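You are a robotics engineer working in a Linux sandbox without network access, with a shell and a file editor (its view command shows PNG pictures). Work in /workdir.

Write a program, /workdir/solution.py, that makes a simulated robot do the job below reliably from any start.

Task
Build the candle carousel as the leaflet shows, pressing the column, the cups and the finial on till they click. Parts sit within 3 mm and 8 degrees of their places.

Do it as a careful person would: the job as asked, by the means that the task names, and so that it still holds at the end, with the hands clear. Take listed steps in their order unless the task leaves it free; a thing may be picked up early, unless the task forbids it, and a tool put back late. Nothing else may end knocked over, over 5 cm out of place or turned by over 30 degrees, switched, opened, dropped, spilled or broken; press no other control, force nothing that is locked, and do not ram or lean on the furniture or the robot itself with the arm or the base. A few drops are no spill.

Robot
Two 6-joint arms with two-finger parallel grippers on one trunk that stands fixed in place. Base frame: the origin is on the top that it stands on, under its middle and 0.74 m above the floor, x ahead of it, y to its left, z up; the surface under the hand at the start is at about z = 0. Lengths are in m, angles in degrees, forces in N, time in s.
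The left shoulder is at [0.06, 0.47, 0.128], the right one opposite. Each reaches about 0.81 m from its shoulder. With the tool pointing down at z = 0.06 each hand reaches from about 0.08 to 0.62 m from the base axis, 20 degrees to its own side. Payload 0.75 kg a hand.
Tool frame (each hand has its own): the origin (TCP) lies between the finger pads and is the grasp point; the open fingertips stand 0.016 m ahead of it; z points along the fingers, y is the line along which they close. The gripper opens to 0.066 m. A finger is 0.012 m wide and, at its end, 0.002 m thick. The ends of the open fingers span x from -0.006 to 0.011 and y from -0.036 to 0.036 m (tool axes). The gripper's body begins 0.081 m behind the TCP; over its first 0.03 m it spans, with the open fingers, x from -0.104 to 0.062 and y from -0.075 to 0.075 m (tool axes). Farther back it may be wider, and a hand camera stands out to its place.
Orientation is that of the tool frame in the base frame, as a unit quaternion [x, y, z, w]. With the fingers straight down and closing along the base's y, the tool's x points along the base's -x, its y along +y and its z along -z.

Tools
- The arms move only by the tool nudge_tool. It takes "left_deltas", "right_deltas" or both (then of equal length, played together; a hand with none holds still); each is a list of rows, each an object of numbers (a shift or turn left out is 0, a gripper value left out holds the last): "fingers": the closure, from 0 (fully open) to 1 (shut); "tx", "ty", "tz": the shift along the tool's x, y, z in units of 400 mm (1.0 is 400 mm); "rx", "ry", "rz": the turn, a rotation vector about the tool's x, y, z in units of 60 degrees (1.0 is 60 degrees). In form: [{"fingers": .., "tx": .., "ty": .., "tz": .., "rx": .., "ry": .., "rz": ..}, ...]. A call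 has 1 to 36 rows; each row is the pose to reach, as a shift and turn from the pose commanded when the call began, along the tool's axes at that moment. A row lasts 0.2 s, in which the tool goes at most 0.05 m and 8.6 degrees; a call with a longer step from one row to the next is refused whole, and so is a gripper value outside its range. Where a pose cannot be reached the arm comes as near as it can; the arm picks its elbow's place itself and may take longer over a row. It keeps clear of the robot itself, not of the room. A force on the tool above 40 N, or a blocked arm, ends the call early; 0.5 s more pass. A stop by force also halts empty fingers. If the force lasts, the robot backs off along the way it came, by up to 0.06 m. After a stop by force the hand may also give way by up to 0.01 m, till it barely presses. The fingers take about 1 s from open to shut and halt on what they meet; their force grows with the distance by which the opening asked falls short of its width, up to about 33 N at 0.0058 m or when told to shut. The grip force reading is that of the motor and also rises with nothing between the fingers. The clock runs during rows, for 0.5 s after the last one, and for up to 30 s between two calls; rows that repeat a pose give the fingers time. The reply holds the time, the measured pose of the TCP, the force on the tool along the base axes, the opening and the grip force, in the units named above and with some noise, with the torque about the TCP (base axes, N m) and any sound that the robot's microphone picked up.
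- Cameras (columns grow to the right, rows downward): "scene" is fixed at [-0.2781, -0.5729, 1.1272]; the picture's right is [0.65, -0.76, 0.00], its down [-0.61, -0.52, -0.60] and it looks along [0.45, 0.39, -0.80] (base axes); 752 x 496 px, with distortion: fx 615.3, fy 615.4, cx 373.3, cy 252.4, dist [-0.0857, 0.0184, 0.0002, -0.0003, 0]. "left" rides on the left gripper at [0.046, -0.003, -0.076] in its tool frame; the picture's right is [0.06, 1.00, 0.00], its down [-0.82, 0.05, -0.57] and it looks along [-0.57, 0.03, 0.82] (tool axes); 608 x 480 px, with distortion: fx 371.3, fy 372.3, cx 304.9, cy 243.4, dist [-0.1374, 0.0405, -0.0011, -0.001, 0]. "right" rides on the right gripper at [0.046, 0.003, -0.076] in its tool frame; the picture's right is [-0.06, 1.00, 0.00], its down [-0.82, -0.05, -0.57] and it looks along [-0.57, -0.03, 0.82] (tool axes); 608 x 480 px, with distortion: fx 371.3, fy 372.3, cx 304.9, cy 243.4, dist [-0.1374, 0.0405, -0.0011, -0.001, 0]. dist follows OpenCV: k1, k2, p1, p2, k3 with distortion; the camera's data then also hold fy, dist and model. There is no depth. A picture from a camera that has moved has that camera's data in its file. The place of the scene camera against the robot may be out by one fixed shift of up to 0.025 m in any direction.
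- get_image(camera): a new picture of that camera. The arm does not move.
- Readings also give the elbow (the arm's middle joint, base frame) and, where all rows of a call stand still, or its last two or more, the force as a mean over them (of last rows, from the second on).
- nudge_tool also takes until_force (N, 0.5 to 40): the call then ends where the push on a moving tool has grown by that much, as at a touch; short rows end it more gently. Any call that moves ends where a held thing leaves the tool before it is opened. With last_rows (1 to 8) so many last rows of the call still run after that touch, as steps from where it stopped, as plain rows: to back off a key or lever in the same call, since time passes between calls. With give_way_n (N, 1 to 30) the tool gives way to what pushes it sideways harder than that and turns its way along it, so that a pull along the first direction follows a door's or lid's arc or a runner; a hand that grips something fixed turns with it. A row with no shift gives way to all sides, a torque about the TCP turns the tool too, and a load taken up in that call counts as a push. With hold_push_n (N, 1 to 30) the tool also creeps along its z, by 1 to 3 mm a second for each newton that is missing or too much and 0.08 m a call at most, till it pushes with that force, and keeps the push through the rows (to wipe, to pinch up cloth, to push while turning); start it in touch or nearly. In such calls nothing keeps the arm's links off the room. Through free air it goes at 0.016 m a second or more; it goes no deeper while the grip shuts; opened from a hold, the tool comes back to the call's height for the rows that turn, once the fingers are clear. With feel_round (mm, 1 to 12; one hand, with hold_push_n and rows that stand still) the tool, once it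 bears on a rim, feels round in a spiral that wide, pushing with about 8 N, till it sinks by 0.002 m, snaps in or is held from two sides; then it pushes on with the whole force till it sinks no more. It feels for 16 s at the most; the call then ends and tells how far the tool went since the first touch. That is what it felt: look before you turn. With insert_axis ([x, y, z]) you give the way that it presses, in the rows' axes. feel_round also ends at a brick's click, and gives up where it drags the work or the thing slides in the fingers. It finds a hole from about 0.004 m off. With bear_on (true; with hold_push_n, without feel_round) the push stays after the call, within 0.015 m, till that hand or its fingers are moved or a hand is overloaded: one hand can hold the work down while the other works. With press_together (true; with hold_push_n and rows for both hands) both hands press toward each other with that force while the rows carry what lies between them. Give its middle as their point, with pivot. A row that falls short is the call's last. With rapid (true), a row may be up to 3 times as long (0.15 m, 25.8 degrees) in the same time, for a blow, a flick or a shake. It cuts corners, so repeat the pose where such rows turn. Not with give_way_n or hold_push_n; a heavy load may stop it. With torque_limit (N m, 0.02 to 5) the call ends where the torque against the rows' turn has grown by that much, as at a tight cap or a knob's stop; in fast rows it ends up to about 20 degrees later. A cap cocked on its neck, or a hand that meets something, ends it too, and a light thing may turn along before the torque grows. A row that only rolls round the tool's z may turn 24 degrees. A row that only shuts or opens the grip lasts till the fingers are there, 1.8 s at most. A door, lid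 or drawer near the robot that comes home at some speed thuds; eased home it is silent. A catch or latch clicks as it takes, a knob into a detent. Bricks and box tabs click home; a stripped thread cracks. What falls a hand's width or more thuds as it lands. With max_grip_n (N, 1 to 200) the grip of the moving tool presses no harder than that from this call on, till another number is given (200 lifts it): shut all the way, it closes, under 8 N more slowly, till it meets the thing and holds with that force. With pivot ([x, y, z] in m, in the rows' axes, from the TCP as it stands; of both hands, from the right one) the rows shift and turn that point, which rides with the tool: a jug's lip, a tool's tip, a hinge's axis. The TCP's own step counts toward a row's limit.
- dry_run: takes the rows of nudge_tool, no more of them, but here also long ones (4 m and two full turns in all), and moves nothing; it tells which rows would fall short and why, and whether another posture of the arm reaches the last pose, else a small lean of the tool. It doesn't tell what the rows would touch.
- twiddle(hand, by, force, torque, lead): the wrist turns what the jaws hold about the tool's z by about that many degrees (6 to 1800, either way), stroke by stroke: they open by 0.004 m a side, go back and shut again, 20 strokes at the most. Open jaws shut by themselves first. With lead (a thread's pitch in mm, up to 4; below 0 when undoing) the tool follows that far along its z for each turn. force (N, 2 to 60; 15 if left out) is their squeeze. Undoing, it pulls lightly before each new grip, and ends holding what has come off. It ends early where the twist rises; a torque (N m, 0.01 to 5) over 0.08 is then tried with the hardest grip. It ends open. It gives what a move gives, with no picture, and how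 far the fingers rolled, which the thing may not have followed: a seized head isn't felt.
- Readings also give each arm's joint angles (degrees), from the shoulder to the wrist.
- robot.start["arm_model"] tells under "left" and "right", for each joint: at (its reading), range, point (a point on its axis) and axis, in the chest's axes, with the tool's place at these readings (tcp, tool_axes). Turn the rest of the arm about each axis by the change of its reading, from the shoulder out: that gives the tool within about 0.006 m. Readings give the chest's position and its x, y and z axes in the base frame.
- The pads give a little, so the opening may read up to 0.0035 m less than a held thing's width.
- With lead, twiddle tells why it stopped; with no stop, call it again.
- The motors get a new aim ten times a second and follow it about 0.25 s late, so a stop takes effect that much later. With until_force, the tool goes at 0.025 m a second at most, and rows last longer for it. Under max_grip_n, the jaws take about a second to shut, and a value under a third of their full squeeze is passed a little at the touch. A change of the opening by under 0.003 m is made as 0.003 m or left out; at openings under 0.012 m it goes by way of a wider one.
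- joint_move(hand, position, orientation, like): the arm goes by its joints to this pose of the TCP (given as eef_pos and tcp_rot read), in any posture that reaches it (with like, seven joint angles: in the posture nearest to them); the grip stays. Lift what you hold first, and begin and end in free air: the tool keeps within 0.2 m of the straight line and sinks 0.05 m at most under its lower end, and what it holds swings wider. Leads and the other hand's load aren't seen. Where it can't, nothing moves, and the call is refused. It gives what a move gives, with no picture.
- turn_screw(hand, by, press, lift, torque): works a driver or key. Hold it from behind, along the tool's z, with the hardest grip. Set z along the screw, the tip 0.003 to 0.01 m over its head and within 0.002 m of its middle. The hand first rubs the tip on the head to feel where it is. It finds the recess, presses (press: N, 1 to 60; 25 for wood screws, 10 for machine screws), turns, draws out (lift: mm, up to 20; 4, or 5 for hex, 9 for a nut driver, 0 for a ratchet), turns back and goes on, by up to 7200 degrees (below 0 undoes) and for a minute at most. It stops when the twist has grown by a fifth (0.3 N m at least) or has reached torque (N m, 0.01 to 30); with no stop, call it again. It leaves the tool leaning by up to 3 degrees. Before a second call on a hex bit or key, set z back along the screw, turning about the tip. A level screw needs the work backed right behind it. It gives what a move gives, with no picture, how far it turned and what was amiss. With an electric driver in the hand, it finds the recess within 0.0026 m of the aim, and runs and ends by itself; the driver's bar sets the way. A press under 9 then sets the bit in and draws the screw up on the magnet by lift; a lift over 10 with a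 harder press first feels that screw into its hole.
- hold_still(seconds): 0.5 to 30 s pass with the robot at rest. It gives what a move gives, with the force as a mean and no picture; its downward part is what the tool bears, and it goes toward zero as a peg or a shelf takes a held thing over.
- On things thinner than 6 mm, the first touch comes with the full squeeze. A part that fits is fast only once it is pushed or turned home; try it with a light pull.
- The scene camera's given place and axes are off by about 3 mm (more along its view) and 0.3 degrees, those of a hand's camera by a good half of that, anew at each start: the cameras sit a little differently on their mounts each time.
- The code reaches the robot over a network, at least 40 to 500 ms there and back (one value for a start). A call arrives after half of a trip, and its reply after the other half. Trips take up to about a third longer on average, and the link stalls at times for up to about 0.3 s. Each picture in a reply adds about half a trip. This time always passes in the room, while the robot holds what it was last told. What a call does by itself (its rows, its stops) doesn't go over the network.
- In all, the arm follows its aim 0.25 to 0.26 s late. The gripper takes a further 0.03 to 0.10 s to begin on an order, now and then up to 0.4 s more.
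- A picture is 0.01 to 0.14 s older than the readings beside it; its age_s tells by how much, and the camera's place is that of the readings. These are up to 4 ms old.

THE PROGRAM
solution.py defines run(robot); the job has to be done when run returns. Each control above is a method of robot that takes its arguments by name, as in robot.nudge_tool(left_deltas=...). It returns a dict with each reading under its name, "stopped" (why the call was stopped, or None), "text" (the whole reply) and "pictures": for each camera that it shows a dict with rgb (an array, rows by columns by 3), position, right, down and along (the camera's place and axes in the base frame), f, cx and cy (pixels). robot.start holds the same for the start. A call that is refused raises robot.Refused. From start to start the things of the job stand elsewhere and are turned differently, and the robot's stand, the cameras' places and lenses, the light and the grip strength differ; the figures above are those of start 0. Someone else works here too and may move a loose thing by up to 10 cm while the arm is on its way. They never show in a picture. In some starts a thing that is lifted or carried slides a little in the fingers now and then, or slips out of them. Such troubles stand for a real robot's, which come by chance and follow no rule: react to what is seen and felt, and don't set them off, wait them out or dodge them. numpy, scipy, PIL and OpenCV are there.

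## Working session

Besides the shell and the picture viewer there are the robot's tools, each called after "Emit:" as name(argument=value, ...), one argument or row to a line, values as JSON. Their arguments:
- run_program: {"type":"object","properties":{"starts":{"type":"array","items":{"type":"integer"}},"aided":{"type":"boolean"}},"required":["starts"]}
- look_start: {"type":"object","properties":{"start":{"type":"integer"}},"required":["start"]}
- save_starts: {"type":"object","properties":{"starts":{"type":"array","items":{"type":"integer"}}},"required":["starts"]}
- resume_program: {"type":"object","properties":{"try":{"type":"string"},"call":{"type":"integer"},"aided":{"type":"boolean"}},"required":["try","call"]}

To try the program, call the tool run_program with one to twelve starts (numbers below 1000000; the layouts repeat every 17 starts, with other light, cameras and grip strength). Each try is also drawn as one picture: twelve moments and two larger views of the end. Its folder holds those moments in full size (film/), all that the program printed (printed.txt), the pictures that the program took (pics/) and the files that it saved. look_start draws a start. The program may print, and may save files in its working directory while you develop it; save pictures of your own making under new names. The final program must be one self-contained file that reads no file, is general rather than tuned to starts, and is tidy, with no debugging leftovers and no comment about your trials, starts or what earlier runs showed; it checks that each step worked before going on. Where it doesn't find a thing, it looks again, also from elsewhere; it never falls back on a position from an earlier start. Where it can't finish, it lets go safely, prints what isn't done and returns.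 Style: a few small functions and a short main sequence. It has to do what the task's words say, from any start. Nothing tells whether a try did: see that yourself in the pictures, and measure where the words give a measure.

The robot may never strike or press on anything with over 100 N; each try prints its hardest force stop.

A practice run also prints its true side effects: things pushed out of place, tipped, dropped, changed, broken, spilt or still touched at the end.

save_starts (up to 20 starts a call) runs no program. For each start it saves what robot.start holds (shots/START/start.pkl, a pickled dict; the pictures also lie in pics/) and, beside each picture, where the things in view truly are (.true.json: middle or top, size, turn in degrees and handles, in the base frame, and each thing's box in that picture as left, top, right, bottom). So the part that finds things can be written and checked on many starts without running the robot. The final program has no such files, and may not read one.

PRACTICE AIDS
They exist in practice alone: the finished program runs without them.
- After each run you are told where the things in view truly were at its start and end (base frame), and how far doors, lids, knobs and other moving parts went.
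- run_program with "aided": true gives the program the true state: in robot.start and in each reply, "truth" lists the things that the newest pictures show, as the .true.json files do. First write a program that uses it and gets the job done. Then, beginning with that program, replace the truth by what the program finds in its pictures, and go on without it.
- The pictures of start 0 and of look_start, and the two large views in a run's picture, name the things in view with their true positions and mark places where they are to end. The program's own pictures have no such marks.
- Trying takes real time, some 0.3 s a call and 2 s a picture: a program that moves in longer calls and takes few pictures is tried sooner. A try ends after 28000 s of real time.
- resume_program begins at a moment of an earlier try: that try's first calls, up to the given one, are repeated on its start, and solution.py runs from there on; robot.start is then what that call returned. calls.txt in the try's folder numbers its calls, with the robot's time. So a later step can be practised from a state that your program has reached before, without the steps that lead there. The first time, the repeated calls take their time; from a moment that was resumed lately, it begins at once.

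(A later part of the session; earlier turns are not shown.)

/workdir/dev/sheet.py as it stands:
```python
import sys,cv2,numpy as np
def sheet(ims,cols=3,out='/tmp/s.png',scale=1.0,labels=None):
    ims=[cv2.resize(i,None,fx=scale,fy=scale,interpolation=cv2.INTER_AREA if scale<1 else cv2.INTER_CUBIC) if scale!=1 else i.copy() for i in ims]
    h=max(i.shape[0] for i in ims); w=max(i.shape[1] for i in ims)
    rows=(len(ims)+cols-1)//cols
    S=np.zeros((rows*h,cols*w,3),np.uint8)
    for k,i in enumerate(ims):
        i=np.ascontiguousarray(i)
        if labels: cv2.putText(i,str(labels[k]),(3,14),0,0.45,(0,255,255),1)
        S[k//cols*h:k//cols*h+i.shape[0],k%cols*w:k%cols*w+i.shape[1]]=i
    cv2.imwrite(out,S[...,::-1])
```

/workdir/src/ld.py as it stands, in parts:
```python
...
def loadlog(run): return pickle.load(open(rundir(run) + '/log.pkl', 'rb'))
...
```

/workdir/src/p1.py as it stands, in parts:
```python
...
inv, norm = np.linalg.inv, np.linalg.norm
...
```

```bash
cd /workdir/src; cat p6.py p7.py
```

```text
# --------------------------------------------------------- looking closely

NEAR_REACHES = (16, 10, 6, 4, 3, 2, 2)          # how far edges are sought in close views, pixels, round by round
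HOST_SPREAD = {STAR: (3, 3, 1, 0.1, 0.1, 2), CUP: (0.7, 0.7, 0.3, 0.5, 0.5, 0),
               COLUMN: (0.5, 0.5, 0.5, 1, 1, 0), HUB: (1.5, 1.5, 1.5, 2, 2, 10)}


def open_wide(arm, relief):
    """Opens the fingers as far as there is room, for a better view."""
    for opening in (0.066, 0.054, 0.044):
        if relief.admits(arm, arm.joints(), opening, 3 * TIGHT)[0]:
            return arm.set_opening(opening)


def refit(shop, part, views):
    """Updates a loose part's pose from close by; it counts as missing if the last picture lacks it."""
    screens = shop.pieces([part])
    pose, _, _ = fit_pose(views, part.kind, part.pose, FAMILIAR, NEAR_REACHES, screens)
    _, share, shown = fit_pose(views[-1:], part.kind, pose, FAMILIAR, (3, 2), screens)
    say("refit", part.kind.name, f"{share:.2f} {shown:.2f}", (pose - part.pose)[:3, 3] / MM, show(pose), draw=(views[-1], part.kind, pose))
    if share < 0.55:
        shop.loose.remove(part)
        raise Setback(f"a {part.kind.name} is not where it was")
    part.pose = loose_part(part.kind, pose).pose


def refit_host(shop, host, views):
    """Updates the pose of a built part together with all that rides on it."""
    fan = shop.steps[3][0]
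    group = [part for part in shop.built if part.rides_on(host) and part.rides_on(fan) == (host is fan)]
    frame, fits = host.pose, []
    for swing in sorted(range(-180, 180, 12), key=abs) if host.kind is HUB else (0,):
        start = frame @ turn("z", swing) @ inv(frame)
        change, share, shown = fit_outlines(views, [(part.kind, start @ part.pose) for part in group], frame,
                                            HOST_SPREAD[host.kind], NEAR_REACHES[1:], shop.pieces(group), 3)
        fits.append((share - abs(swing) / 2000, shown, change @ start @ host.pose))
        if share > 0.62:
            break
    share, shown, pose = max(fits, key=lambda fit: fit[0])
    say("host", host.kind.name, f"{share:.2f} {shown:.2f}", (pose - host.pose)[:3, 3] / MM, show(pose), len(fits), draw=(views[-1], host.kind, pose))
    if share < 0.45 and shown > 0.05:
        raise Setback(f"the {host.kind.name} is not where it was")
    host.pose = pose


def squared(kind, held):
    """The pose in the hand that a part takes when the pads close on it."""
    axis = held[:3, 2]
    swing = np.cross(axis, axis * [1, 0, 1] / norm(axis[::2]))
    centre = apply(held, apply(inv(held), [PAD]) * [0, 0, 1])[0]
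    held = shift(*centre * [1, 0, 1]) @ motion(np.r_[0, 0, 0, np.degrees(swing)]) @ shift(*-centre) @ held
    return held @ turn("z", wrap(heading(held[1, :2]), 90)) if kind is VANE else held


def has_load(arm):
    return arm.read("opening") > HANDLING[arm.load.kind].width - 6 * MM


def check_hold(arm):
    """Measures how the load lies in the hand; gives the picture with the load masked."""
    kind = arm.load.kind
    if not has_load(arm):
        raise Setback(f"the {kind.name} is not in the hand")
    view, fits, held = arm.look(), [], squared(kind, arm.load.pose)
    tool = view.pose @ inv(arm.lens())
    frame = tool @ shift(*PAD) @ turn("y", np.degrees(np.arctan2(held[0, 2], held[2, 2])))
    for slide, swing in itertools.product((0, -5, 5, -10, 10, 16, -16, 22), (0, 12, -12, 25, -25)):
        pose = frame @ shift(z=slide * MM) @ turn("y", swing) @ inv(frame) @ tool @ held
        spread = (1.5, 0.2, 1.5, 0.7, 3, 1 if kind.period else 0)
        change, share, shown = fit_outlines([view], [(kind, pose)], frame, spread, NEAR_REACHES)
        fits.append((share - 0.12 * bool(fits), change @ pose))
        if fits[-1][0] > 0.75:
            break
    share, pose = max(fits, key=lambda fit: fit[0])
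    say("hold", kind.name, f"{share:.2f} {shown:.2f} {len(fits)} open {arm.read('opening')}", (inv(tool) @ pose - held)[:3, 3] / MM, rotation_vector(inv(tool) @ pose @ inv(held)), draw=(view, kind, pose))
    arm.load.pose = inv(tool) @ pose
    for piece in placed(pose, kind.pieces):
        view.hide(piece)
    return view


def examine(shop, seat, views):
    """Notes whether a part sits in this seat, lies there amiss or is not there."""
    screens = shop.pieces([seat])
    pose, share, shown = fit_pose(views, seat.kind, seat.pose, FAMILIAR, NEAR_REACHES, screens)
    off = inv(seat.pose) @ pose
    say("examine", seat.kind.name, f"{share:.2f} {shown:.2f}", off[:3, 3] / MM, f"{tilt(off):.1f}", draw=(views[-1], seat.kind, pose))
    there = share > (0.4 if seat in shop.built else 0.62)
    amiss = norm(off[:3, 3]) > 4.5 * MM or tilt(off) > 10 or HANDLING[seat.kind].clicks
    if shown > 0.2 and seat in shop.built and (not there or (amiss and share > 0.62)):
        shop.built.remove(seat)
    if shown > 0.2 and there and shop.missing(seat.kind) and seat not in shop.built:
        shop.loose.append(loose_part(seat.kind, pose)) if amiss else shop.built.append(seat)


# ------------------------------------------------------- taking and fitting

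CAPTURE = 1.6 * MM      # how far a peg may be off its hole
OVERSHOOT = 7 * MM      # how far the hand may pass its goal before the part is taken to have slid in it
HARDEST_PUSH = 32       # newtons


def nearest_grip(part, tool, grip):
    """The tool pose for a grip, turned about a round part's axis to lie nearest to the given one."""
    tools = part.pose @ turn("z", np.arange(0, 360, part.kind.period or 1)) @ grip
    return tools[norm(rotation_vector(inv(tool) @ tools), axis=1).argmin()]


def close_in(arm, tool):
    arm.settle(tool @ shift(z=-0.017), within=1.5 * MM)
    arm.glide(tool @ shift(z=-0.003), 0.25)
    arm.settle(tool, within=0.8 * MM)
    if norm((arm.tool() - tool)[:3, 3]) > 4 * MM:
        raise Setback(f"the {arm.side} hand does not get to its place")


def take(shop, arm, part, grip):
    """Picks a loose part up."""
    tool = part.pose @ grip
    travel(arm, shop.relief(), arm.solve(tool @ shift(z=-STAND_OFF)))
    open_wide(arm, shop.relief([part], part.floor()))
    views = [arm.look()]
    refit(shop, part, views)
    arm.set_opening(HANDLING[part.kind].width + SLACK)
    arm.glide(nearest_grip(part, tool, grip) @ shift(z=-0.022))
    refit(shop, part, views + [arm.look()])
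    tool = nearest_grip(part, tool, grip)
    close_in(arm, tool)
    say("grasp err", (inv(tool) @ arm.tool())[:3, 3] / MM, arm.read("wrist_force"), arm.joints())
    shop.loose.remove(part)
    arm.load, arm.clicked = Part(part.kind, squared(part.kind, inv(arm.tool()) @ part.pose)), False
    arm.set_opening(0)
    arm.glide(shift(z=LIFT) @ tool, 0.25)


def withdraw(arm):
    """Draws the hand back along its fingers, as far as the arm lets it."""
    tools = np.array([arm.tool() @ shift(z=-share * STAND_OFF) for share in np.linspace(1, 0.3, 8)])
    arm.glide(tools[in_range(arm.solve(tools), 2).argmax()], 0.3)


def let_go(arm, relief):
    opening, arm.load = HANDLING[arm.load.kind].width + SLACK, None
    arm.set_opening(opening if relief.admits(arm, arm.joints(), opening, 0)[0] else opening - SLACK / 2)
    withdraw(arm)


def best_place(shop, arm, places):
    """The first of these places that the arm can bring its load to, with the handiest turn about its axis."""
    for place in places:
        costs, spins = placing_costs(shop, arm, place)
        if np.isfinite(costs.min()):
            return place, spins[costs.argmin()]
    raise Setback(f"the {arm.load.kind.name} cannot be set down as it is held")


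def spy_on_host(shop, arm, seat, tool, view):
    """Moves to where the camera sees the seat and its host past the fingers and the load."""
    steps = shop.dice.uniform([-70, -90, -90, 0, -35, 0], [20, 90, 20, 0, 15, 0], (600, 6)) * shop.dice.random((600, 1))
    tools = np.array([tool @ motion(step * [MM, MM, MM, 1, 1, 1]) for step in steps])
    rim = apply(seat.pose, np.r_[ring(0.016, 0, 12), ring(0.004, HANDLING[seat.kind].entry, 12)])
    host, relief, joints, merit = seat.host.skin()[::5], shop.relief(), arm.solve(tools), -norm(steps, axis=1) / 400
    for index, camera in enumerate(tools @ arm.lens()):
        view.pose = camera
        merit[index] += 0.7 * view.shows(view.project(rim)).mean() + view.shows(view.project(host)).mean()
    merit[~relief.admits(arm, joints, arm.read("opening"), ROOMY, arm.load.skin())] = -np.inf
    if np.isinf(merit.max()):
        raise Setback(f"the seat of the {seat.kind.name} cannot be looked at")
    travel(arm, relief, joints[merit.argmax()])


def sink(arm, how, tip, goal):
    """Lowers a point of the tool to the goal, steering while it is free and pressing where it is held up.

    Gives how far above the goal it ends, and where it first touched."""
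    def gap():
        return apply(arm.tool(), [tip])[0] - goal

    plunge, height = arm.plunger(tip), gap()[2]
    depth, aside, force, touch, waits = 0, np.zeros(2), 0, None, 4
    while not arm.clicked and arm.read("wrist_force")[2] < HARDEST_PUSH and gap()[2] > -OVERSHOOT:
        held_up = depth - (height - gap()[2]) > 4.5 * MM
        if touch is None and (held_up or gap()[2] < how.entry - MM):
            touch = gap()[:2]
        if touch is None:
            aside -= 0.7 * gap()[:2]
        if held_up:
            force += 2.5
        elif touch is None and waits and gap()[2] < how.entry + 5 * MM and norm(gap()[:2]) > 0.7 * MM:
            waits -= 1
        else:
            depth += 2.5 * MM
        under_way = gap()[2] < how.inside and (how.clicks or gap()[2] > 1.5 * MM)
        if force > how.pushes[bool(under_way)]:
            break
        plunge(depth, aside, force)
        say(f"  down {depth / MM:.1f} {force:.0f}", gap() / MM, arm.read("wrist_force"))
    end = gap()
    say("end", end / MM, arm.read("wrist_force")[2], arm.clicked)
    arm.relax()
    return end[2], end[:2] if touch is None else touch


def press_finial(arm):
    """Shifts the grip up onto the finial's cone, where it cannot slide, and presses till it clicks."""
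    tool = shift(z=18 * MM) @ arm.tool()
    arm.set_opening(HANDLING[FINIAL].width + SLACK / 2)
    arm.glide(tool, 0.25)
    arm.settle(tool, PAD)
    arm.set_opening(0)
    say("regrip", (arm.tool() - tool)[:3, 3] / MM, arm.read("opening"))
    sink(arm, replace(HANDLING[FINIAL], pushes=(45, 45)), PAD, apply(arm.tool(), [PAD])[0] - [0, 0, 3 * MM])


def entry_pose(seat):
    """The pose in which a part is pushed into its seat; the hub tips toward a vane that bears on it."""
    if seat.kind is not VANE:
        return seat.pose
    return shift(*seat.pose[:3, 3]) @ turn("z", heading(seat.pose[:, 0])) @ turn("y", DROOP)


def insert(shop, arm, seat, spin):
    """Tries spot after spot round the seat, the likeliest first, till the load goes in."""
    def caught(spot):
        return np.exp(-(norm(spots - spot, axis=1) / CAPTURE) ** 4)

    how, foot = HANDLING[seat.kind], np.array([0, 0, seat.kind.corners[:, 2].min()])
    spots = np.mgrid[-4:4.1:0.5, -4:4.1:0.5].reshape(2, -1).T * MM
    odds = np.exp(-norm(spots, axis=1) / (1.5 * MM))
    for _ in range(7):
        arm.glide(shift(z=how.entry + 12 * MM) @ entry_pose(seat) @ spin @ inv(arm.load.pose), 0.25)
        view = check_hold(arm)
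        if seat.host.kind is HUB:
            refit_host(shop, seat.host, [view])
        spot = max(spots, key=lambda spot: caught(spot) @ odds)
        pose, tip = entry_pose(seat) @ spin, apply(arm.load.pose, [foot])[0]
        goal = apply(seat.pose, [foot + [0, 0, how.entry]])[0] + [*spot, -how.entry]
        hover = shift(*goal + [0, 0, how.entry + 10 * MM] - apply(pose, [foot])[0]) @ pose
        arm.settle(hover @ inv(arm.load.pose), tip, MM)
        say("hover", spot / MM, (apply(arm.tool(), [tip])[0] - goal) / MM, arm.joints())
        height, touch = sink(arm, how, tip, goal)
        entered = -OVERSHOOT < height < how.inside
        say("touch", seat.kind.name, arm.clicked or entered and (not how.clicks or seat.kind is FINIAL), touch / MM)
        if entered and seat.kind is FINIAL and not arm.clicked:
            return press_finial(arm)
        if arm.clicked if how.clicks else entered:
            return
        if not entered:
            odds *= 1 - 0.93 * caught(spot + touch)
    raise Setback(f"the {seat.kind.name} does not go into its seat")


def fit(shop, arm, seat, spin, view):
    """Carries the load to a seat, puts it in, lets go and looks whether it sits there."""
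    spy_on_host(shop, arm, seat, shift(z=LIFT) @ seat.pose @ spin @ inv(arm.load.pose), view)
    views = [check_hold(arm)]
    if seat.host.kind in (CUP, COLUMN):
        refit_host(shop, shop.star, views)
    refit_host(shop, seat.host, views)
    travel(arm, shop.relief(), arm.reach(shift(z=LIFT) @ seat.pose @ spin @ inv(arm.load.pose)))
    insert(shop, arm, seat, spin)
    shop.built.append(seat)
    let_go(arm, shop.relief([seat]))
    open_wide(arm, shop.relief())
    views = [arm.look()]
    if seat.kind in (HUB, VANE):
        refit_host(shop, seat if seat.kind is HUB else seat.host, views)
    if not arm.clicked:
        examine(shop, seat, views)
    if seat not in shop.built:
        raise Setback(f"the {seat.kind.name} did not stay in its seat")


def lay_down(shop, arm, place, spin):
    """Sets the load down on the board and notes how it lies."""
    tool = place.pose @ spin @ inv(arm.load.pose)
    travel(arm, shop.relief(), arm.reach(shift(z=LIFT) @ tool))
    arm.glide(shift(z=12 * MM) @ tool, 0.25)
    check_hold(arm)
    sink(arm, Handling((), 0, (), 0, 0, (0, 0)), arm.load.middle(), place.middle())
    let_go(arm, shop.relief(floor=0))
    shop.loose.append(place)
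    open_wide(arm, shop.relief())
    refit(shop, place, [arm.look()])


def deliver(shop, arm, places):
    """Brings the load to the first of these places that it can go to, or else to any free place."""
    view = check_hold(arm)
    place, spin = best_place(shop, arm, itertools.chain(places, resting_places(shop, arm.load.kind)))
    say("to", show(place.pose), bool(place.host))
    fit(shop, arm, place, spin, view) if place.host else lay_down(shop, arm, place, spin)


def move(shop, part, place, number, grip):
    arm = shop.arms[number]
    say("MOVE", part.kind.name, arm.side, "from", show(part.pose), "to", show(place.pose), bool(place.host), "lean", round(np.degrees(np.arctan2(-grip[2, 0], -grip[2, 2]))))
    shop.use(arm)
    take(shop, arm, part, grip)
    deliver(shop, arm, [place])


def turn_fan(shop, hub, angle):
    """Turns the hub, by sixty degrees at the most, with a vane that lies loosely between the fingers."""
    axis, options, play = shift(*hub.pose[:3, 3]), [], np.sign(angle) * 9
    arc = axis @ turn("z", np.linspace(0, np.clip(angle, -60, 60) + play, 8)) @ inv(axis)
    astride = grips(VANE)[0][:, 0, ::2][grips(VANE)[1][:, ::2] < UNFIT]
    vanes = [part for part in shop.built if part.host is hub]
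    for vane, arm in itertools.product(vanes, [arm for arm in shop.arms if not arm.load]):
        tools = arc[:, None] @ vane.pose @ astride
        joints, relief = arm.solve(tools), shop.relief(vanes)
        costs = awkwardness(arm, shop.relief([vane]), VANE, tools[0]) + awkwardness(arm, relief, VANE, tools[-1])
        costs[~(in_range(joints).all(0) & (abs(np.diff(joints, axis=0)).max((0, 2)) < 25))] = np.inf
        options.append((costs.min(), arm, vane, astride[costs.argmin()]))
    cost, arm, vane, grip = min(options, key=lambda option: option[0], default=[np.inf] * 4)
    if np.isinf(cost):
        raise Setback("no hand can turn the hub")
    say("TURN", angle, cost, arm.side, show(vane.pose))
    shop.use(arm)
    travel(arm, shop.relief(), arm.solve(vane.pose @ grip @ shift(z=-STAND_OFF)))
    open_wide(arm, shop.relief())
    refit_host(shop, hub, [arm.look()])
    arm.set_opening(0.022)
    arm.glide(vane.pose @ grip @ shift(z=-0.022))
    close_in(arm, vane.pose @ grip)
    arc = arc[:2 + np.cumprod(in_range(arm.solve(arc[2:] @ vane.pose @ grip @ shift(z=-STAND_OFF)))).sum()]
    arm.follow(arm.reach(arc[1:] @ vane.pose @ grip), 0.25, rest=1)
    hub.pose = arc[-1] @ hub.pose @ turn("z", -play)
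    withdraw(arm)
    open_wide(arm, shop.relief())
    refit_host(shop, hub, [arm.look()])


# ------------------------------------------------------------------ the job

PATIENCE = 8        # setbacks in a row after which the work is given up


def prepare(shop):
    """Calibrates the arms and finds the star base and the parts."""
    high = shop.lookout()
    for arm in shop.arms:
        travel(arm, high, PARKED)
    shop.star.pose = calibrate(shop.arms, high)
    shop.built, shop.kit, shop.trouble_spot = [shop.star], shop.star.pose[:2, 3], None
    search(shop)
    shop.racks = racks_under(shop.loose)
    say(show(shop.star.pose), {kind.name: shop.missing(kind) for kind in STOCK}, [arm.jaws[:3, 3] / MM for arm in shop.arms])


def back_off(shop, arm):
    """Takes the arm out of the work; it keeps its load unless that is lost or has clicked home."""
    shop.trouble_spot = arm.tool()[:3, 3]
    if arm.load:
        arm.set_opening(0)
        if arm.clicked and HANDLING[arm.load.kind].clicks:
            seats = [seat for seat in shop.free(sum(shop.steps, [])) if seat.kind is arm.load.kind]
            shop.built.append(min(seats, key=lambda seat: norm(seat.middle() - shop.trouble_spot)))
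            let_go(arm, shop.relief(shop.built[-1:]))
        elif not has_load(arm):
            arm.set_opening(HANDLING[arm.load.kind].width + SLACK / 2)
            arm.load = None
    for up, back in [(LIFT, 0), (LIFT, 0.02)] if arm.load else [(0, 0.03), (LIFT, 0)]:
        if not shop.relief().admits(arm, arm.joints(), arm.read("opening"), ROOMY, arm.load and arm.load.skin())[0]:
            with contextlib.suppress(Setback):
                arm.glide(shift(z=up) @ arm.tool() @ shift(z=-back), 0.25)
    travel(arm, shop.relief(), PARKED)
    if not arm.load:
        arm.set_opening(0.066)


def find_star(shop, views):
    """Measures the star base where it was, or else where it has been moved to."""
    with contextlib.suppress(Setback):
        return refit_host(shop, shop.star, views)
    found = [sighting for view in views for sighting in sightings(view, STAR, STAR.rests, BOARD)]
    for pose in confirmed(views, STAR, found):
        yaw = heading(shop.star.pose[:, 0])
        shop.star.pose = shift(*pose[:2, 3], BOARD) @ turn("z", yaw + wrap(heading(pose[:, 0]) - yaw, 72))
        return refit_host(shop, shop.star, views)
    raise Setback("the star base is not to be seen")


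def inspect(shop):
    """Looks at the carousel from both sides and notes what sits on it."""
    top = max(part.skin()[:, 2].max() for part in shop.built)
    point = np.r_[shop.star.pose[:2, 3], max(0.04, top - 0.1)]
    sides = (1, -1) if shop.busy is shop.arms[0] else (-1, 1)
    views = [shop.look(point + [0, 0.02 * side, 0], 2 * shop.stumbles + (side < 0), side) for side in sides]
    find_star(shop, views)
    for seats in shop.steps:
        for seat in seats:
            if seat.kind is HUB and seat in shop.built:
                with contextlib.suppress(Setback):
                    refit_host(shop, seat, views)
            bare = not any(part.host is seat for part in shop.built)
            if bare and not (seat in shop.built and HANDLING[seat.kind].clicks):
                examine(shop, seat, views)
        if shop.free(seats):
            break


def advance(shop, seats):
    """Makes the next move toward filling these seats."""
    if seats[0].kind is VANE and len(seats) < STOCK[VANE] and (angle := fan_turn(shop, seats)):
        return turn_fan(shop, seats[0].host, angle)
    for arm in shop.arms:
        if arm.load:
            shop.use(arm)
            return deliver(shop, arm, [seat for seat in seats if seat.kind is arm.load.kind and shop.stumbles % 3])
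    move(shop, *next_move(shop, seats))


def build(shop):
    """Works through the leaflet's steps from where the work stands, and checks the result."""
    for seats in shop.steps:
        if shop.free(seats) and seats[0].kind in (CUP, CANDLE, HUB) and not any(arm.load for arm in shop.arms):
            for early in finial_moves(shop):
                move(shop, *early)
        for _ in range(4 * len(seats) + 4):
            if count := len(shop.free(seats)):
                advance(shop, shop.free(seats))
                shop.stumbles *= len(shop.free(seats)) == count
                checkpoint(shop)
        if shop.free(seats):
            raise Setback(f"the moves do not bring the {seats[0].kind.name} to its seat")
    inspect(shop)
    if shop.free(sum(shop.steps, [])):
        raise Setback("a part has left its seat")


def take_stock(shop):
    """Finds out how things stand, at the start or after a setback."""
    if not shop.built:
        return prepare(shop)
    if shop.busy:
        back_off(shop, shop.busy)
    inspect(shop)
    search(shop)


def finish(shop, troubles):
    """Sets down what is still held, takes the hands clear and tells what is not done."""
    for arm in shop.arms:
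        with contextlib.suppress(*troubles):
            shop.use(arm)
            back_off(shop, arm)
            if arm.load:
                deliver(shop, arm, [])
                back_off(shop, arm)
    undone = [seat.kind.name for seat in shop.free(sum(shop.steps, []))]
    print("Not fitted: " + ", ".join(undone) if undone else "The carousel is built.")


def run(robot):
    shop, troubles = Workshop(robot), (Setback, robot.Refused)
    while shop.stumbles < PATIENCE:
        try:
            take_stock(shop)
            build(shop)
            break
        except troubles as trouble:
            print("Setback:", trouble)
            say("SETBACK", trouble)
            shop.stumbles += 1
    finish(shop, troubles)
```

```bash
cd /workdir/src; cat dbg.py x3.py mk.py ld.py ed.py t8.py t32.py dr.py pk.py; cat ../sy ../st
```

```text
# ---------------------------------------------------------------- dev only
import pickle, time, os, traceback, sys
np.set_printoptions(precision=1, suppress=True, linewidth=220)
LOG = []
STATE = dict(n=0, t=0.0)
def say(*a, draw=None):
    open('say.txt', 'a').write(f"[{STATE['n']} {STATE['t']:.0f}s] " + ' '.join(map(str, a)) + '\n')
    if draw: LOG.append((draw[0].n, 'draw', dict(kind=draw[1].name, pose=draw[2].copy(), text=' '.join(map(str, a[:3]))), None))
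def show(T):
    return f"{(T[:3,3]*1000).round(1)} t{tilt(T):.1f}@{heading(T[:,2]):.0f} y{heading(T[:,0]):.1f}"
class Spy:
    def __init__(s, robot):
        s.r = robot; s.start = robot.start
        if not {'left', 'right'} <= set(robot.start.get('pictures', {})):
            fake = dict(position=[0, 0, 0], right=[1, 0, 0], down=[0, 1, 0], along=[0, 0, 1])
            s.start = {**robot.hold_still(seconds=0.5), 'pictures': dict(left=fake, right=fake)}
        s.Refused = robot.Refused; s.truth = robot.start.get('truth')
    def __getattr__(s, name):
        def f(**kw):
            STATE['n'] += 1
            r = getattr(s.r, name)(**kw)
            if 'time' in r: STATE['t'] = r['time']
            if r.get('truth'): s.truth = r['truth']
            extra = [l for l in r['text'].split('\n') if l and not l.startswith(('time', 'left_', 'right_', 'chest', 'left joints', 'right joints', 'stops so far'))]
            if name != 'get_image' and (extra or r['stopped']): say('NOTE', name, r['stopped'] or '', extra)
            LOG.append((STATE['n'], name, kw, {k: v for k, v in r.items() if k not in ('pictures', 'text', 'arm_model')}))
            return r
        return f
_look = Arm.look
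def look(self):
    v = _look(self); v.n = STATE['n']
    LOG.append((STATE['n'], 'view', dict(side=self.side, pose=v.pose.copy(), given=v.given, errors=self.errors.copy(), mount=self.mount, jaws=self.jaws, tool=self.tool(), opening=self.read('opening'), tag=STATE.get('tag')), None))
    return v
Arm.look = look
_send = Arm.send
def send(self, *a, **k):
    _send(self, *a, **k)
    LOG.append((STATE['n'], 'sent', dict(side=self.side, aim=self.aim.copy(), q=self.joints(), ideal=self.ideal_aim(self.joints()), by=sys._getframe(1).f_code.co_name), None))
Arm.send = send
def save(): pickle.dump(LOG, open('log.pkl', 'wb'))
def checkpoint(shop):
    seats = sum(shop.steps, [])
    d = dict(arms=[{k: v for k, v in a.__dict__.items() if k not in ('robot', 'reply', 'load')} for a in shop.arms], kit=shop.kit, racks=shop.racks,
             loose=[(p.kind.name, p.pose) for p in shop.loose], star=shop.star.pose, busy=shop.busy and shop.busy.side,
             built=[(i, p.offset) for i, p in enumerate(seats) if p in shop.built], n=STATE['n'], t=STATE['t'],
             loads=[a.load and (a.load.kind.name, a.load.pose) for a in shop.arms], stumbles=shop.stumbles)
    LOG.append((STATE['n'], 'checkpoint', pickle.loads(pickle.dumps(d)), None)); say('checkpoint'); save()
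KINDS = {k.name: k for k in (STAR, COLUMN, CUP, CANDLE, HUB, VANE, FINIAL)}
def restore(shop, d):
    for a, s, l in zip(shop.arms, d['arms'], d.get('loads', [None, None])): a.__dict__.update(s); a.rising = a.rising.astype(bool); a.load = l and Part(KINDS[l[0]], l[1])
    if 'jaws' not in d['arms'][0]: shop.arms[0].jaws = shift(0.00005, 0.00055, 0); shop.arms[1].jaws = shift(0.00146, 0, 0.00058)
    shop.kit, shop.racks = d['kit'], d['racks']; shop.star.pose = d['star']; shop.built = [shop.star]
    shop.loose = [Part(KINDS[k], p) for k, p in d['loose']]; shop.busy = {a.side: a for a in shop.arms}.get(d['busy'])
    STATE['n'] = d['n'] + 1; seats = sum(shop.steps, []); shop.stumbles = d.get('stumbles', 0); STATE['skip'] = not d.get('setback')
    for i, off in d['built']: seats[i].offset = seats[i].offset if seats[i].kind is VANE else off; shop.built.append(seats[i])
RESUME = None
_run, _take_stock = run, take_stock
def take_stock(shop):
    global RESUME
    if RESUME: restore(shop, pickle.loads(RESUME)); RESUME = None
    elif shop.built: checkpoint(shop); LOG[-1][2]['setback'] = True
    if not STATE.pop('skip', False): _take_stock(shop); checkpoint(shop)
def run(robot):
    try: _run(Spy(robot))
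    except Exception: say(traceback.format_exc()[-900:]); print('CRASH')
    finally: save()
import sys,pickle
from ld import *
s=''.join(open(f'/workdir/src/{n}.py').read() for n in ['p1','p2','p3','p4','p5','p6','p7','dbg',sys.argv[1]])
if len(sys.argv)>2:
    d=[e[2] for e in loadlog(sys.argv[2]) if e[1]=='checkpoint' and e[0]==int(sys.argv[3])][0]
    s=s.replace('RESUME = None','RESUME = '+repr(pickle.dumps(d)),1)
open('/workdir/solution.py','w').write(s); compile(s,'s','exec')
import pickle, json, glob, sys, cv2, numpy as np, types
sys.path.insert(0,'/workdir/dev')
from sheet import sheet
np.set_printoptions(precision=2, suppress=True, linewidth=220)
def lib(*names):
    m = types.ModuleType("lib"); sys.modules["lib"] = m; exec(compile(''.join(open(f'/workdir/src/{n}.py').read() for n in names), 'lib', 'exec'), m.__dict__); return m
def rundir(run): return sorted(glob.glob(f'/workdir/runs/{run}*'))[0]
def loadlog(run): return pickle.load(open(rundir(run) + '/log.pkl', 'rb'))
def picture(run, n, side):
    b = f'{rundir(run)}/pics/{n:03d}_{side}'
    p = json.load(open(b + '.json')); p['rgb'] = cv2.imread(b + '.png')[..., ::-1].copy(); return p
JAWS = {}
for k, x in {('start0','left'):(0.05,0.55,0.04),('start0','right'):(1.46,0,0.58)}.items(): JAWS[k]=np.eye(4); JAWS[k][:3,3]=np.array(x)/1000
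def views(run, m):
    """Rebuilds the logged views with the poses that the run had."""
    L = loadlog(run); files = sorted((f for f in glob.glob(rundir(run) + '/pics/*.png') if not f.split('/')[-1].startswith('000')), key=lambda f: int(f.split('/')[-1].split('_')[0]))
    recs = [e for e in L if e[1] == 'view']; files = files[len(files) - len(recs):]
    class Lazy:
        def __len__(s): return len(recs)
        def n(s, n): return s[[e[0] for e in recs].index(n)]
        def info(s): return [(e[0], e[2].get('tag')) for e in recs]
        def __getitem__(s, k):
            n, _, d, _ = recs[k]; f = files[k]
            p = json.load(open(f[:-4] + '.json')); p['rgb'] = cv2.imread(f)[..., ::-1].copy()
            a = m.Arm.__new__(m.Arm); a.side = d['side']; a.sign = -1 if a.side == 'left' else 1
            a.shoulder = m.shift(0.06, -0.47 * a.sign, 0.128); a.mount = d['mount']; a.errors = d['errors']; a.jaws = d.get('jaws', JAWS.get((run.split('_')[1], a.side), np.eye(4))); a.reply = {a.side + '_opening': d['opening'], a.side + '_eef_pos': [0, 0, 0], a.side + '_tcp_rot': [0, 0, 0, 1]}; a.zero = np.zeros(3)
            v = m.View(p, a); v.arm = a; v.n = n; v.d = d; v.picture = p; return v
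    return Lazy()
def truths(run):
    seen={}
    for e in loadlog(run):
        if e[1]=='get_image':
            for t in e[3].get('truth') or []: seen[(t['name'],tuple(t['centre']))]=t
    return list(seen.values())
RUNS=['008_start103']+['009_start%d'%s for s in (206,224,242,260,278,296,314,332)]
def overlay(m,v,kind,pose,im=None,col=(0,80,255)):
    im=v.rgb.copy() if im is None else im
    for P in (kind.pieces,kind.bright,kind.dark):
        for u in v.project(m.outline(v,m.placed(pose,P),4)[0]): cv2.circle(im,(int(u[0]*8),int(u[1]*8)),6,col,-1,cv2.LINE_AA,3)
    return im
def zoom(m,v,items,centre,half,out=300):
    uv=v.project(np.array(centre)); r=half/np.linalg.norm(np.array(centre)-v.pose[:3,3])*v.focal; s=out/2/r
    A=np.array([[s,0,out/2-s*uv[0]],[0,s,out/2-s*uv[1]]]); im=cv2.warpAffine(v.rgb,A,(out,out),flags=cv2.INTER_CUBIC)
    for kind,pose in items:
        for P in (kind.pieces,kind.bright,kind.dark):
            U=v.project(m.outline(v,m.placed(pose,P),max(1.5,6/s))[0])
            for u,ok in zip(U@A[:,:2].T+A[:,2],v.shows(U)):
                if abs(u).max()<5000: cv2.circle(im,(int(u[0]*8),int(u[1]*8)),7,(0,80,255) if ok else (120,120,160),-1,cv2.LINE_AA,3)
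    return im
def toframe(m,r):
    import re
    s=[t for t in truths(r) if t['name']=='star base'][0]['centre']; s=np.array([s[0]-.01,s[1],.012])
    l=open(rundir(r)+'/say.txt').readline(); p=np.array(re.search(r'\] \[(.*?)\]',l).group(1).split(),float)/1000; yaw=float(re.search(r'yaw (\S+)',l).group(1))
    return m.shift(*p)@m.turn('z',yaw)@m.shift(*-s)
def state(m,run,n,start=0):
    class R: pass
    R.start=pickle.load(open('/workdir/shots/0/start.pkl','rb'))
    shop=m.Workshop(R); d=[e[2] for e in loadlog(run) if e[1]=='checkpoint' and e[0]==n][0]; m.restore(shop,d); return shop
def full():
    import os; os.chdir('/tmp')
    m=lib('p1','p2','p3','p4','p5','p6','p7','dbg'); m.say=lambda *a,**k:None; return m
def ed(f,*pairs):
    s=open(f'/workdir/src/{f}.py').read()
    for old,new in zip(pairs[::2],pairs[1::2]):
        assert s.count(old)==1,(f,s.count(old),old)
        s=s.replace(old,new)
    open(f'/workdir/src/{f}.py','w').write(s)
from ld import *
import time,os
os.chdir('/tmp')
m=lib('p1','p2','p3','p4','p5','p6','p7','dbg'); m.say=lambda *a,**k:None; m.checkpoint=lambda s:None; m.inspect=lambda s:None
F={**pickle.load(open('/tmp/found0.pkl','rb')),**pickle.load(open('/tmp/found1.pkl','rb'))}
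class R: start=pickle.load(open('/workdir/shots/0/start.pkl','rb'))
def move(shop,part,place,a,g):
    global line,t
    c=m.best_move(part.kind,m.grip_costs(shop,part),m.grip_costs(shop,place),bool(place.host))[0]
    shop.loose.remove(part); line+=f" {part.kind.name[:3]}{'LR'[a]}{np.degrees(np.arctan2(-g[2,0],-g[2,2])):.0f}({c:.1f})"
    if place in sum(shop.steps,[]): shop.built.append(place)
    else: shop.loose.append(m.Part(part.kind,place.pose)); line+=f'*{(place.middle()[:2]*1000).round()}t{m.tilt(place.pose):.0f}'
    if time.time()-t>4: line+=f'<{time.time()-t:.0f}s>'
    t=time.time()
def turn_fan(shop,hub,angle):
    global line
    hub.offset=hub.offset@m.turn('z',np.clip(angle,-60,60)); line+=f' TURN{angle}'
m.move=move; m.turn_fan=turn_fan
for r in [RUNS[int(a)] for a in sys.argv[1:]]:
    shop=m.Workshop(R); s=F[r,'star base'][0]; shop.star.pose=m.shift(*s[:2,3],.012); shop.built=[shop.star]; shop.kit=s[:2,3]
    shop.loose=[m.loose_part(k,p) for k in m.STOCK for p in F[r,k.name]]; shop.racks=m.racks_under(shop.loose); line=r; t=time.time()
    if shop.missing(m.COLUMN): shop.built+=shop.steps[0]
    try: m.build(shop)
    except m.Setback as e: line+=' !'+str(e)
    print(line)
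"""where successful insertions ended, in the frame of the line of sight"""
from ld import *
import re
m=lib('p1','p2','p3'); kind=sys.argv[2]; K={k.name:k for k in vars(m).values() if isinstance(k,m.Kind)}; rows=[]
for d in sorted(glob.glob(f'/workdir/runs/{sys.argv[1]}*')):
    run=d.split('/')[-1]; L=loadlog(run); nums=lambda s:[float(x) for x in re.findall(r'-?\d+\.?\d*',s)]; miss=0; drift=np.zeros(3)
    for x in (re.match(r'\[(\d+) \d+s\] (.*)',l) for l in open(d+'/say.txt')):
        if not x: continue
        n,t=int(x[1]),x[2]
        if t.startswith('MOVE'): miss=0; drift=np.zeros(3); lean=t.split()[-1]
        if t.startswith('hold'): drift+=nums(t.split('[')[1])[:3]; sh=t.split()[2]
        if t.startswith('hover'): spot=nums(t)[:2]
        if t.startswith('end'): end=nums(t)
        if t.startswith('touch '+kind):
            if 'False' in t: miss+=1; continue
            hold=[e for e in L if e[1]=='draw' and e[0]<=n and e[2]['text'].startswith('hold')][-1]; v=[e for e in L if e[1]=='view' and e[0]==hold[0]][0][2]
            ray=hold[2]['pose'][:3,3]-v['pose'][:3,3]; ray/=m.norm(ray); az=m.heading(ray); e=np.r_[np.add(spot,end[:2]),0]; el=np.degrees(np.arcsin(-ray[2]))
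            r=(m.turn('z',-az)[:3,:3]@e)[:2]; own=(m.turn('z',-m.heading(hold[2]['pose'][:,0]))[:3,:3]@e)[:2]; rel=m.wrap(az-m.heading(hold[2]['pose'][:,0]))
            rows.append([*r,end[2],*own,el])
            if miss or len(sys.argv)>3: print(run[-3:],n,v['side'][0]+lean,'miss',miss,f'el {el:.0f} rel {rel:.0f}','ray',r.round(1),'z',end[2],'own',own.round(1),'drift',drift.round(1),sh)
rows=np.array(rows); print('mean',rows.mean(0),'sd',rows.std(0))
"""dr.py run n1 n2 ... : zoomed overlays of the fits logged for these pictures (suffix f = full picture)"""
from ld import *
import os
m=lib('p1','p2','p3')
K={k.name:k for k in vars(m).values() if isinstance(k,m.Kind)}
ims=[];run=None
for a in sys.argv[1:]:
    if '_' in a: run=a; L=loadlog(run); V=views(run,m); continue
    full=a.endswith('f'); n=int(a.rstrip('f')); v=V.n(n)
    D=[e[2] for e in L if e[1]=='draw' and e[0]==n]
    if full or not D:
        im=v.rgb.copy()
        for d in D: overlay(m,v,K[d['kind']],d['pose'],im)
        out=[(cv2.resize(im,(410,320),interpolation=cv2.INTER_AREA),'')]
    else:
        out=[]
        for d in D:
            k=K[d['kind']]; c=m.apply(d['pose'],[k.middle])[0]; half=np.linalg.norm(k.corners-k.middle,axis=1).max()*1.25
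            out.append((zoom(m,v,[(k,d['pose'])],c,half,320),d['text']))
    for im,t in out:
        im=np.ascontiguousarray(im); cv2.putText(im,f"{run[-7:]} {n} {t}"[:46],(3,12),0,0.4,(0,255,255),1,cv2.LINE_AA); ims.append(im)
rows=[[]]
for im in ims:
    if sum(i.shape[1] for i in rows[-1])+im.shape[1]>1290: rows.append([])
    rows[-1].append(im)
W=max(sum(i.shape[1] for i in r) for r in rows)
out=np.vstack([np.pad(np.hstack(r),((0,0),(0,W-sum(i.shape[1] for i in r)),(0,0))) for r in rows])
if os.path.exists('/tmp/a.png'): os.remove('/tmp/a.png')
cv2.imwrite('/tmp/a.png',out[...,::-1])
"""pk.py run n.. : zoom on the foot of the held part, with the latest host fit"""
from ld import *
import os
m=lib('p1','p2','p3'); K={k.name:k for k in vars(m).values() if isinstance(k,m.Kind)}; ims=[]; half=float(os.environ.get('H',.02)); S=int(os.environ.get('S',320))
for a in sys.argv[1:]:
    if '_' in a: run=a; L=loadlog(run); V=views(run,m); continue
    n=int(a); v=V.n(n); D=[e[2] for e in L if e[1]=='draw' and e[0]<=n]
    d=[x for x in D if x['text'].startswith(('pic','hold'))][-1]; h=[x for x in D if x['text'].startswith('host')][-1]
    k=K[d['kind']]; c=m.apply(d['pose'],[[0,0,k.corners[:,2].min()-float(os.environ.get('Z',0))]])[0]
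    im=zoom(m,v,[] if os.environ.get('RAW') else [(k,d['pose']),(K[h['kind']],h['pose'])],c,half,S); cv2.putText(im,f"{run[-7:]} {n}",(3,12),0,0.4,(0,255,255),1,cv2.LINE_AA); ims.append(im)
per=1280//S; ims+=[ims[0]*0]*(-len(ims)%per if len(ims)>per else 0)
if os.path.exists('/tmp/a.png'): os.remove('/tmp/a.png')
cv2.imwrite('/tmp/a.png',np.vstack([np.hstack(ims[i:i+per]) for i in range(0,len(ims),per)])[...,::-1])
#!/usr/bin/env python3
"""sy run from to [exclude-regex] [include-regex]"""
import sys,re,glob
f=sorted(glob.glob(f'/workdir/runs/{sys.argv[1]}*'))[0]+'/say.txt'; a,b=int(sys.argv[2]),int(sys.argv[3])
ex='stops so far.*N\'\\]$|checkpoint'+('|'+sys.argv[4] if len(sys.argv)>4 and sys.argv[4] else '')
for l in open(f):
    m=re.match(r'\[(\d+) \d+s\] (.*)',l)
    if not m: print(l.rstrip()[:160]); continue
    if a<=int(m[1])<=b and (not re.search(ex,m[2]) or 'heard' in l or 'stopped' in l) and (len(sys.argv)<6 or re.search(sys.argv[5],m[2])):
        t=re.sub(r'\s+',' ',m[2]).replace('[ ','[').replace(' ]',']').replace('NOTE nudge_tool ','').replace('. ',' ').replace('.]',']')
        t=re.sub(r'(\d\d\d|\d\d)\.\d+',r'\1',t); t=re.sub(r'; the commanded pose.*|\(the readings.*','',t)
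        print(m[1],t[:150])
#!/usr/bin/env python3
"""st run [kind]: insertion statistics"""
import sys,re,glob,collections
tot=collections.defaultdict(list)
for d in sorted(glob.glob(f'/workdir/runs/{sys.argv[1]}*')):
  line=collections.defaultdict(str)
  for l in open(d+'/say.txt'):
    m=re.match(r'\[(\d+) \d+s\] (.*)',l)
    if not m: continue
    n,t=int(m[1]),m[2]; nums=lambda s:[float(x) for x in re.findall(r'-?\d+\.?\d*',s)]
    if t.startswith('end'): end=nums(t); ck=t.split()[-1]=='True'
    if t.startswith('touch'):
        w=t.split(); ok=w[2]=='True'; line[w[1]]+='+' if ok else '-'; tot[w[1]].append((ok,end))
        if sys.argv[2:]==[w[1]] and (not ok or len(sys.argv)>3): print(d[-3:],n,w[2],end,ck)
  print(d[-3:],' '.join(f'{k[:3]} {v}' for k,v in line.items()))
import numpy as np
np.set_printoptions(precision=1,suppress=True)
for k,v in tot.items():
    g=np.array([e for ok,e in v if ok]); print(k,len(g),'of',len(v),'xy rms',np.sqrt((g[:,:2]**2).sum(1).mean()).round(1),'z',np.percentile(g[:,2],[0,10,50,90,100]),'F',np.percentile(g[:,3],[0,50,100]))
```

```bash
cd /workdir/src; export OMP_NUM_THREADS=1; python t32.py 025 finial a; python t32.py 025 vane; for k in cup candle hub column; do echo $k; python t32.py 025 $k | tail -1; done; grep -h "examine vane" ../runs/025*/say.txt | awk '{$1="";$2="";print}' | python -c "
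import sys,re,numpy as np
R=np.array([[float(x) for x in re.findall(r'-?\d+\.?\d*',l)] for l in sys.stdin]);R=R[(R[:,0]>.5)&(R[:,1]>.2)]
print(len(R),np.percentile(np.linalg.norm(R[:,2:5],axis=1),[50,80,90,95,99,100]),np.percentile(R[:,5],[50,90,99,100]))"; python - <<'E'
from ld import *
L=loadlog('025_start358')
print([ (e[1],list(e[3].keys())) for e in L if e[1] in('get_image',)][0])
print([ (e[1],list(e[3].keys())) for e in L if e[1] in('nudge_tool',)][0])
E
```

```text
358 990 r-60 miss 0 el 66 rel 6 ray [0.8 0.2] z 0.4 own [0.7 0.2] drift [ 1.  -0.1 -1.6] 0.94
360 1058 r-60 miss 0 el 60 rel 2 ray [ 1.3 -0.8] z -0.1 own [ 1.3 -0.8] drift [-1.2 -1.2  0.8] 0.96
361 941 l-60 miss 0 el 61 rel -5 ray [ 1.1 -1. ] z -0.6 own [ 1.  -1.1] drift [-0.3  0.2 -1.3] 0.99
366 1135 r30 miss 0 el 44 rel 4 ray [-0.2  0.6] z 0.2 own [-0.3  0.6] drift [ 0.4  0.7 -0.6] 0.93
366 1234 l30 miss 3 el 40 rel -170 ray [ 1.4 -0.7] z 0.1 own [-1.5  0.5] drift [-0.6  2.4  0. ] 0.98
367 1066 l30 miss 0 el 39 rel -2 ray [1.3 0.5] z 0.9 own [1.3 0.5] drift [-0.7  0.1 -0.1] 0.98
367 1130 l30 miss 0 el 44 rel -12 ray [ 0.6 -0.5] z 0.9 own [ 0.5 -0.6] drift [-0.2 -1.2 -1. ] 0.99
368 1280 l60 miss 8 el 15 rel 2 ray [2.8 0.2] z 0.0 own [2.8 0.3] drift [-0.6  1.7  1.4] 0.99
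369 990 l60 miss 4 el 15 rel 4 ray [3.5 0.2] z -0.1 own [3.5 0.4] drift [-0.7 -1.9  0.9] 0.99
370 962 l60 miss 2 el 14 rel 1 ray [ 2.1 -1.6] z 0.7 own [ 2.1 -1.5] drift [-0.6  0.   1.8] 0.98
370 1035 l30 miss 0 el 40 rel -126 ray [0.8 0.1] z 0.9 own [-0.4 -0.7] drift [ 0.8 -1.8 -1.2] 0.99
370 1111 r45 miss 1 el 32 rel 8 ray [1.9 0.4] z -0.5 own [1.8 0.7] drift [-0.6  1.2 -0.4] 0.90
370 1182 r45 miss 0 el 30 rel 27 ray [ 0.8 -0.1] z 0.9 own [0.8 0.3] drift [-2.2  0.9 -1.2] 0.88
370 1736 r30 miss 1 el 39 rel -160 ray [ 1.1 -0.2] z 0.1 own [-1.1 -0.2] drift [-1.  -0.1 -0.3] 0.93
373 963 l-60 miss 0 el 61 rel -2 ray [1.2 0. ] z -0.8 own [ 1.2 -0. ] drift [ 0.5  0.2 -0.1] 1.00
373 1032 l30 miss 0 el 40 rel 177 ray [0.8 0.1] z 0.3 own [-0.8 -0. ] drift [-0.4 -0.4 -0.9] 1.00
mean [ 1.31 -0.16  0.21  0.81 -0.1  39.8 ] sd [ 0.86  0.58  0.54  1.33  0.64 15.89]
359 769 l45 miss 2 el 26 rel -91 ray [-2.3  0.6] z 1.6 own [0.6 2.3] drift [-0.6  4.2  6.4] 0.94
359 872 r15 miss 1 el 54 rel -98 ray [-2.9 -0.9] z 1.2 own [-0.6  3. ] drift [ 1.3  2.1 -2.1] 0.88
360 788 l45 miss 2 el 27 rel -90 ray [-2.1 -0.8] z 0.9 own [-0.9  2.1] drift [0.5 1.3 3.6] 0.93
361 685 l30 miss 1 el 42 rel 95 ray [0.8 0.9] z -0.1 own [-1.   0.7] drift [ 0.1  0.5 -1.1] 0.89
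361 861 l30 miss 1 el 41 rel -91 ray [-1.6 -0.6] z -0.1 own [-0.5  1.6] drift [0.9 1.3 0.3] 0.88
364 894 l30 miss 2 el 42 rel -91 ray [-1.  -1.1] z -0.1 own [-1.1  1. ] drift [ 0.7  1.6 -1.6] 0.82
366 821 r30 miss 7 el 41 rel -94 ray [-1.2 -0.8] z 0.6 own [-0.7  1.2] drift [ 0.7  1.8 -1.9] 0.87
366 898 r15 miss 2 el 57 rel -96 ray [-3.6 -0.4] z 2.2 own [0.  3.6] drift [ 0.9  1.2 -2.3] 0.79
366 970 r30 miss 2 el 43 rel 91 ray [-1.2  0.1] z 1.1 own [-0.1 -1.2] drift [ 0.4 -0.8  1.8] 0.86
368 1013 l30 miss 1 el 41 rel -90 ray [-1.1 -0.7] z 0.1 own [-0.7  1.1] drift [1.  1.4 0. ] 0.79
mean [-1.18 -0.18 -0.09 -0.38  0.39 49.1 ] sd [ 1.02  0.66  1.13  0.43  1.55 10.45]
cup
mean [ 0.13 -0.07 -0.42  0.03 -0.   57.33] sd [ 1.05  0.46  1.33  0.84  0.79 12.44]
candle
mean [ 0.19  0.02 -0.29 -0.08  0.15 62.12] sd [ 0.96  0.47  1.    0.91  0.58 10.44]
hub
mean [ 0.25 -0.24 -1.07  0.09  0.08 48.66] sd [0.44 0.49 0.72 0.58 0.45 7.55]
column
mean [ 0.47  0.25  1.77  0.47  0.27 69.47] sd [0.62 0.59 0.88 0.62 0.58 4.66]
334 [0.81240384 1.39283883 1.86916616 2.21821766 4.00066861 5.36003731] [0.9 1.8 2.8 8.1]
('get_image', ['stopped', 'taken'])
('nudge_tool', ['stopped', 'time', 'left_eef_pos', 'left_tcp_rot', 'left_wrist_force', 'left_moment', 'left_opening', 'left_finger_force', 'left_joint angles', 'left_elbow', 'right_eef_pos', 'right_tcp_rot', 'right_wrist_force', 'right_moment', 'right_opening', 'right_finger_force', 'right_joint angles', 'right_elbow', "left joints allow a turn about the tool's z of", 'chest position', 'chest axes'])
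```

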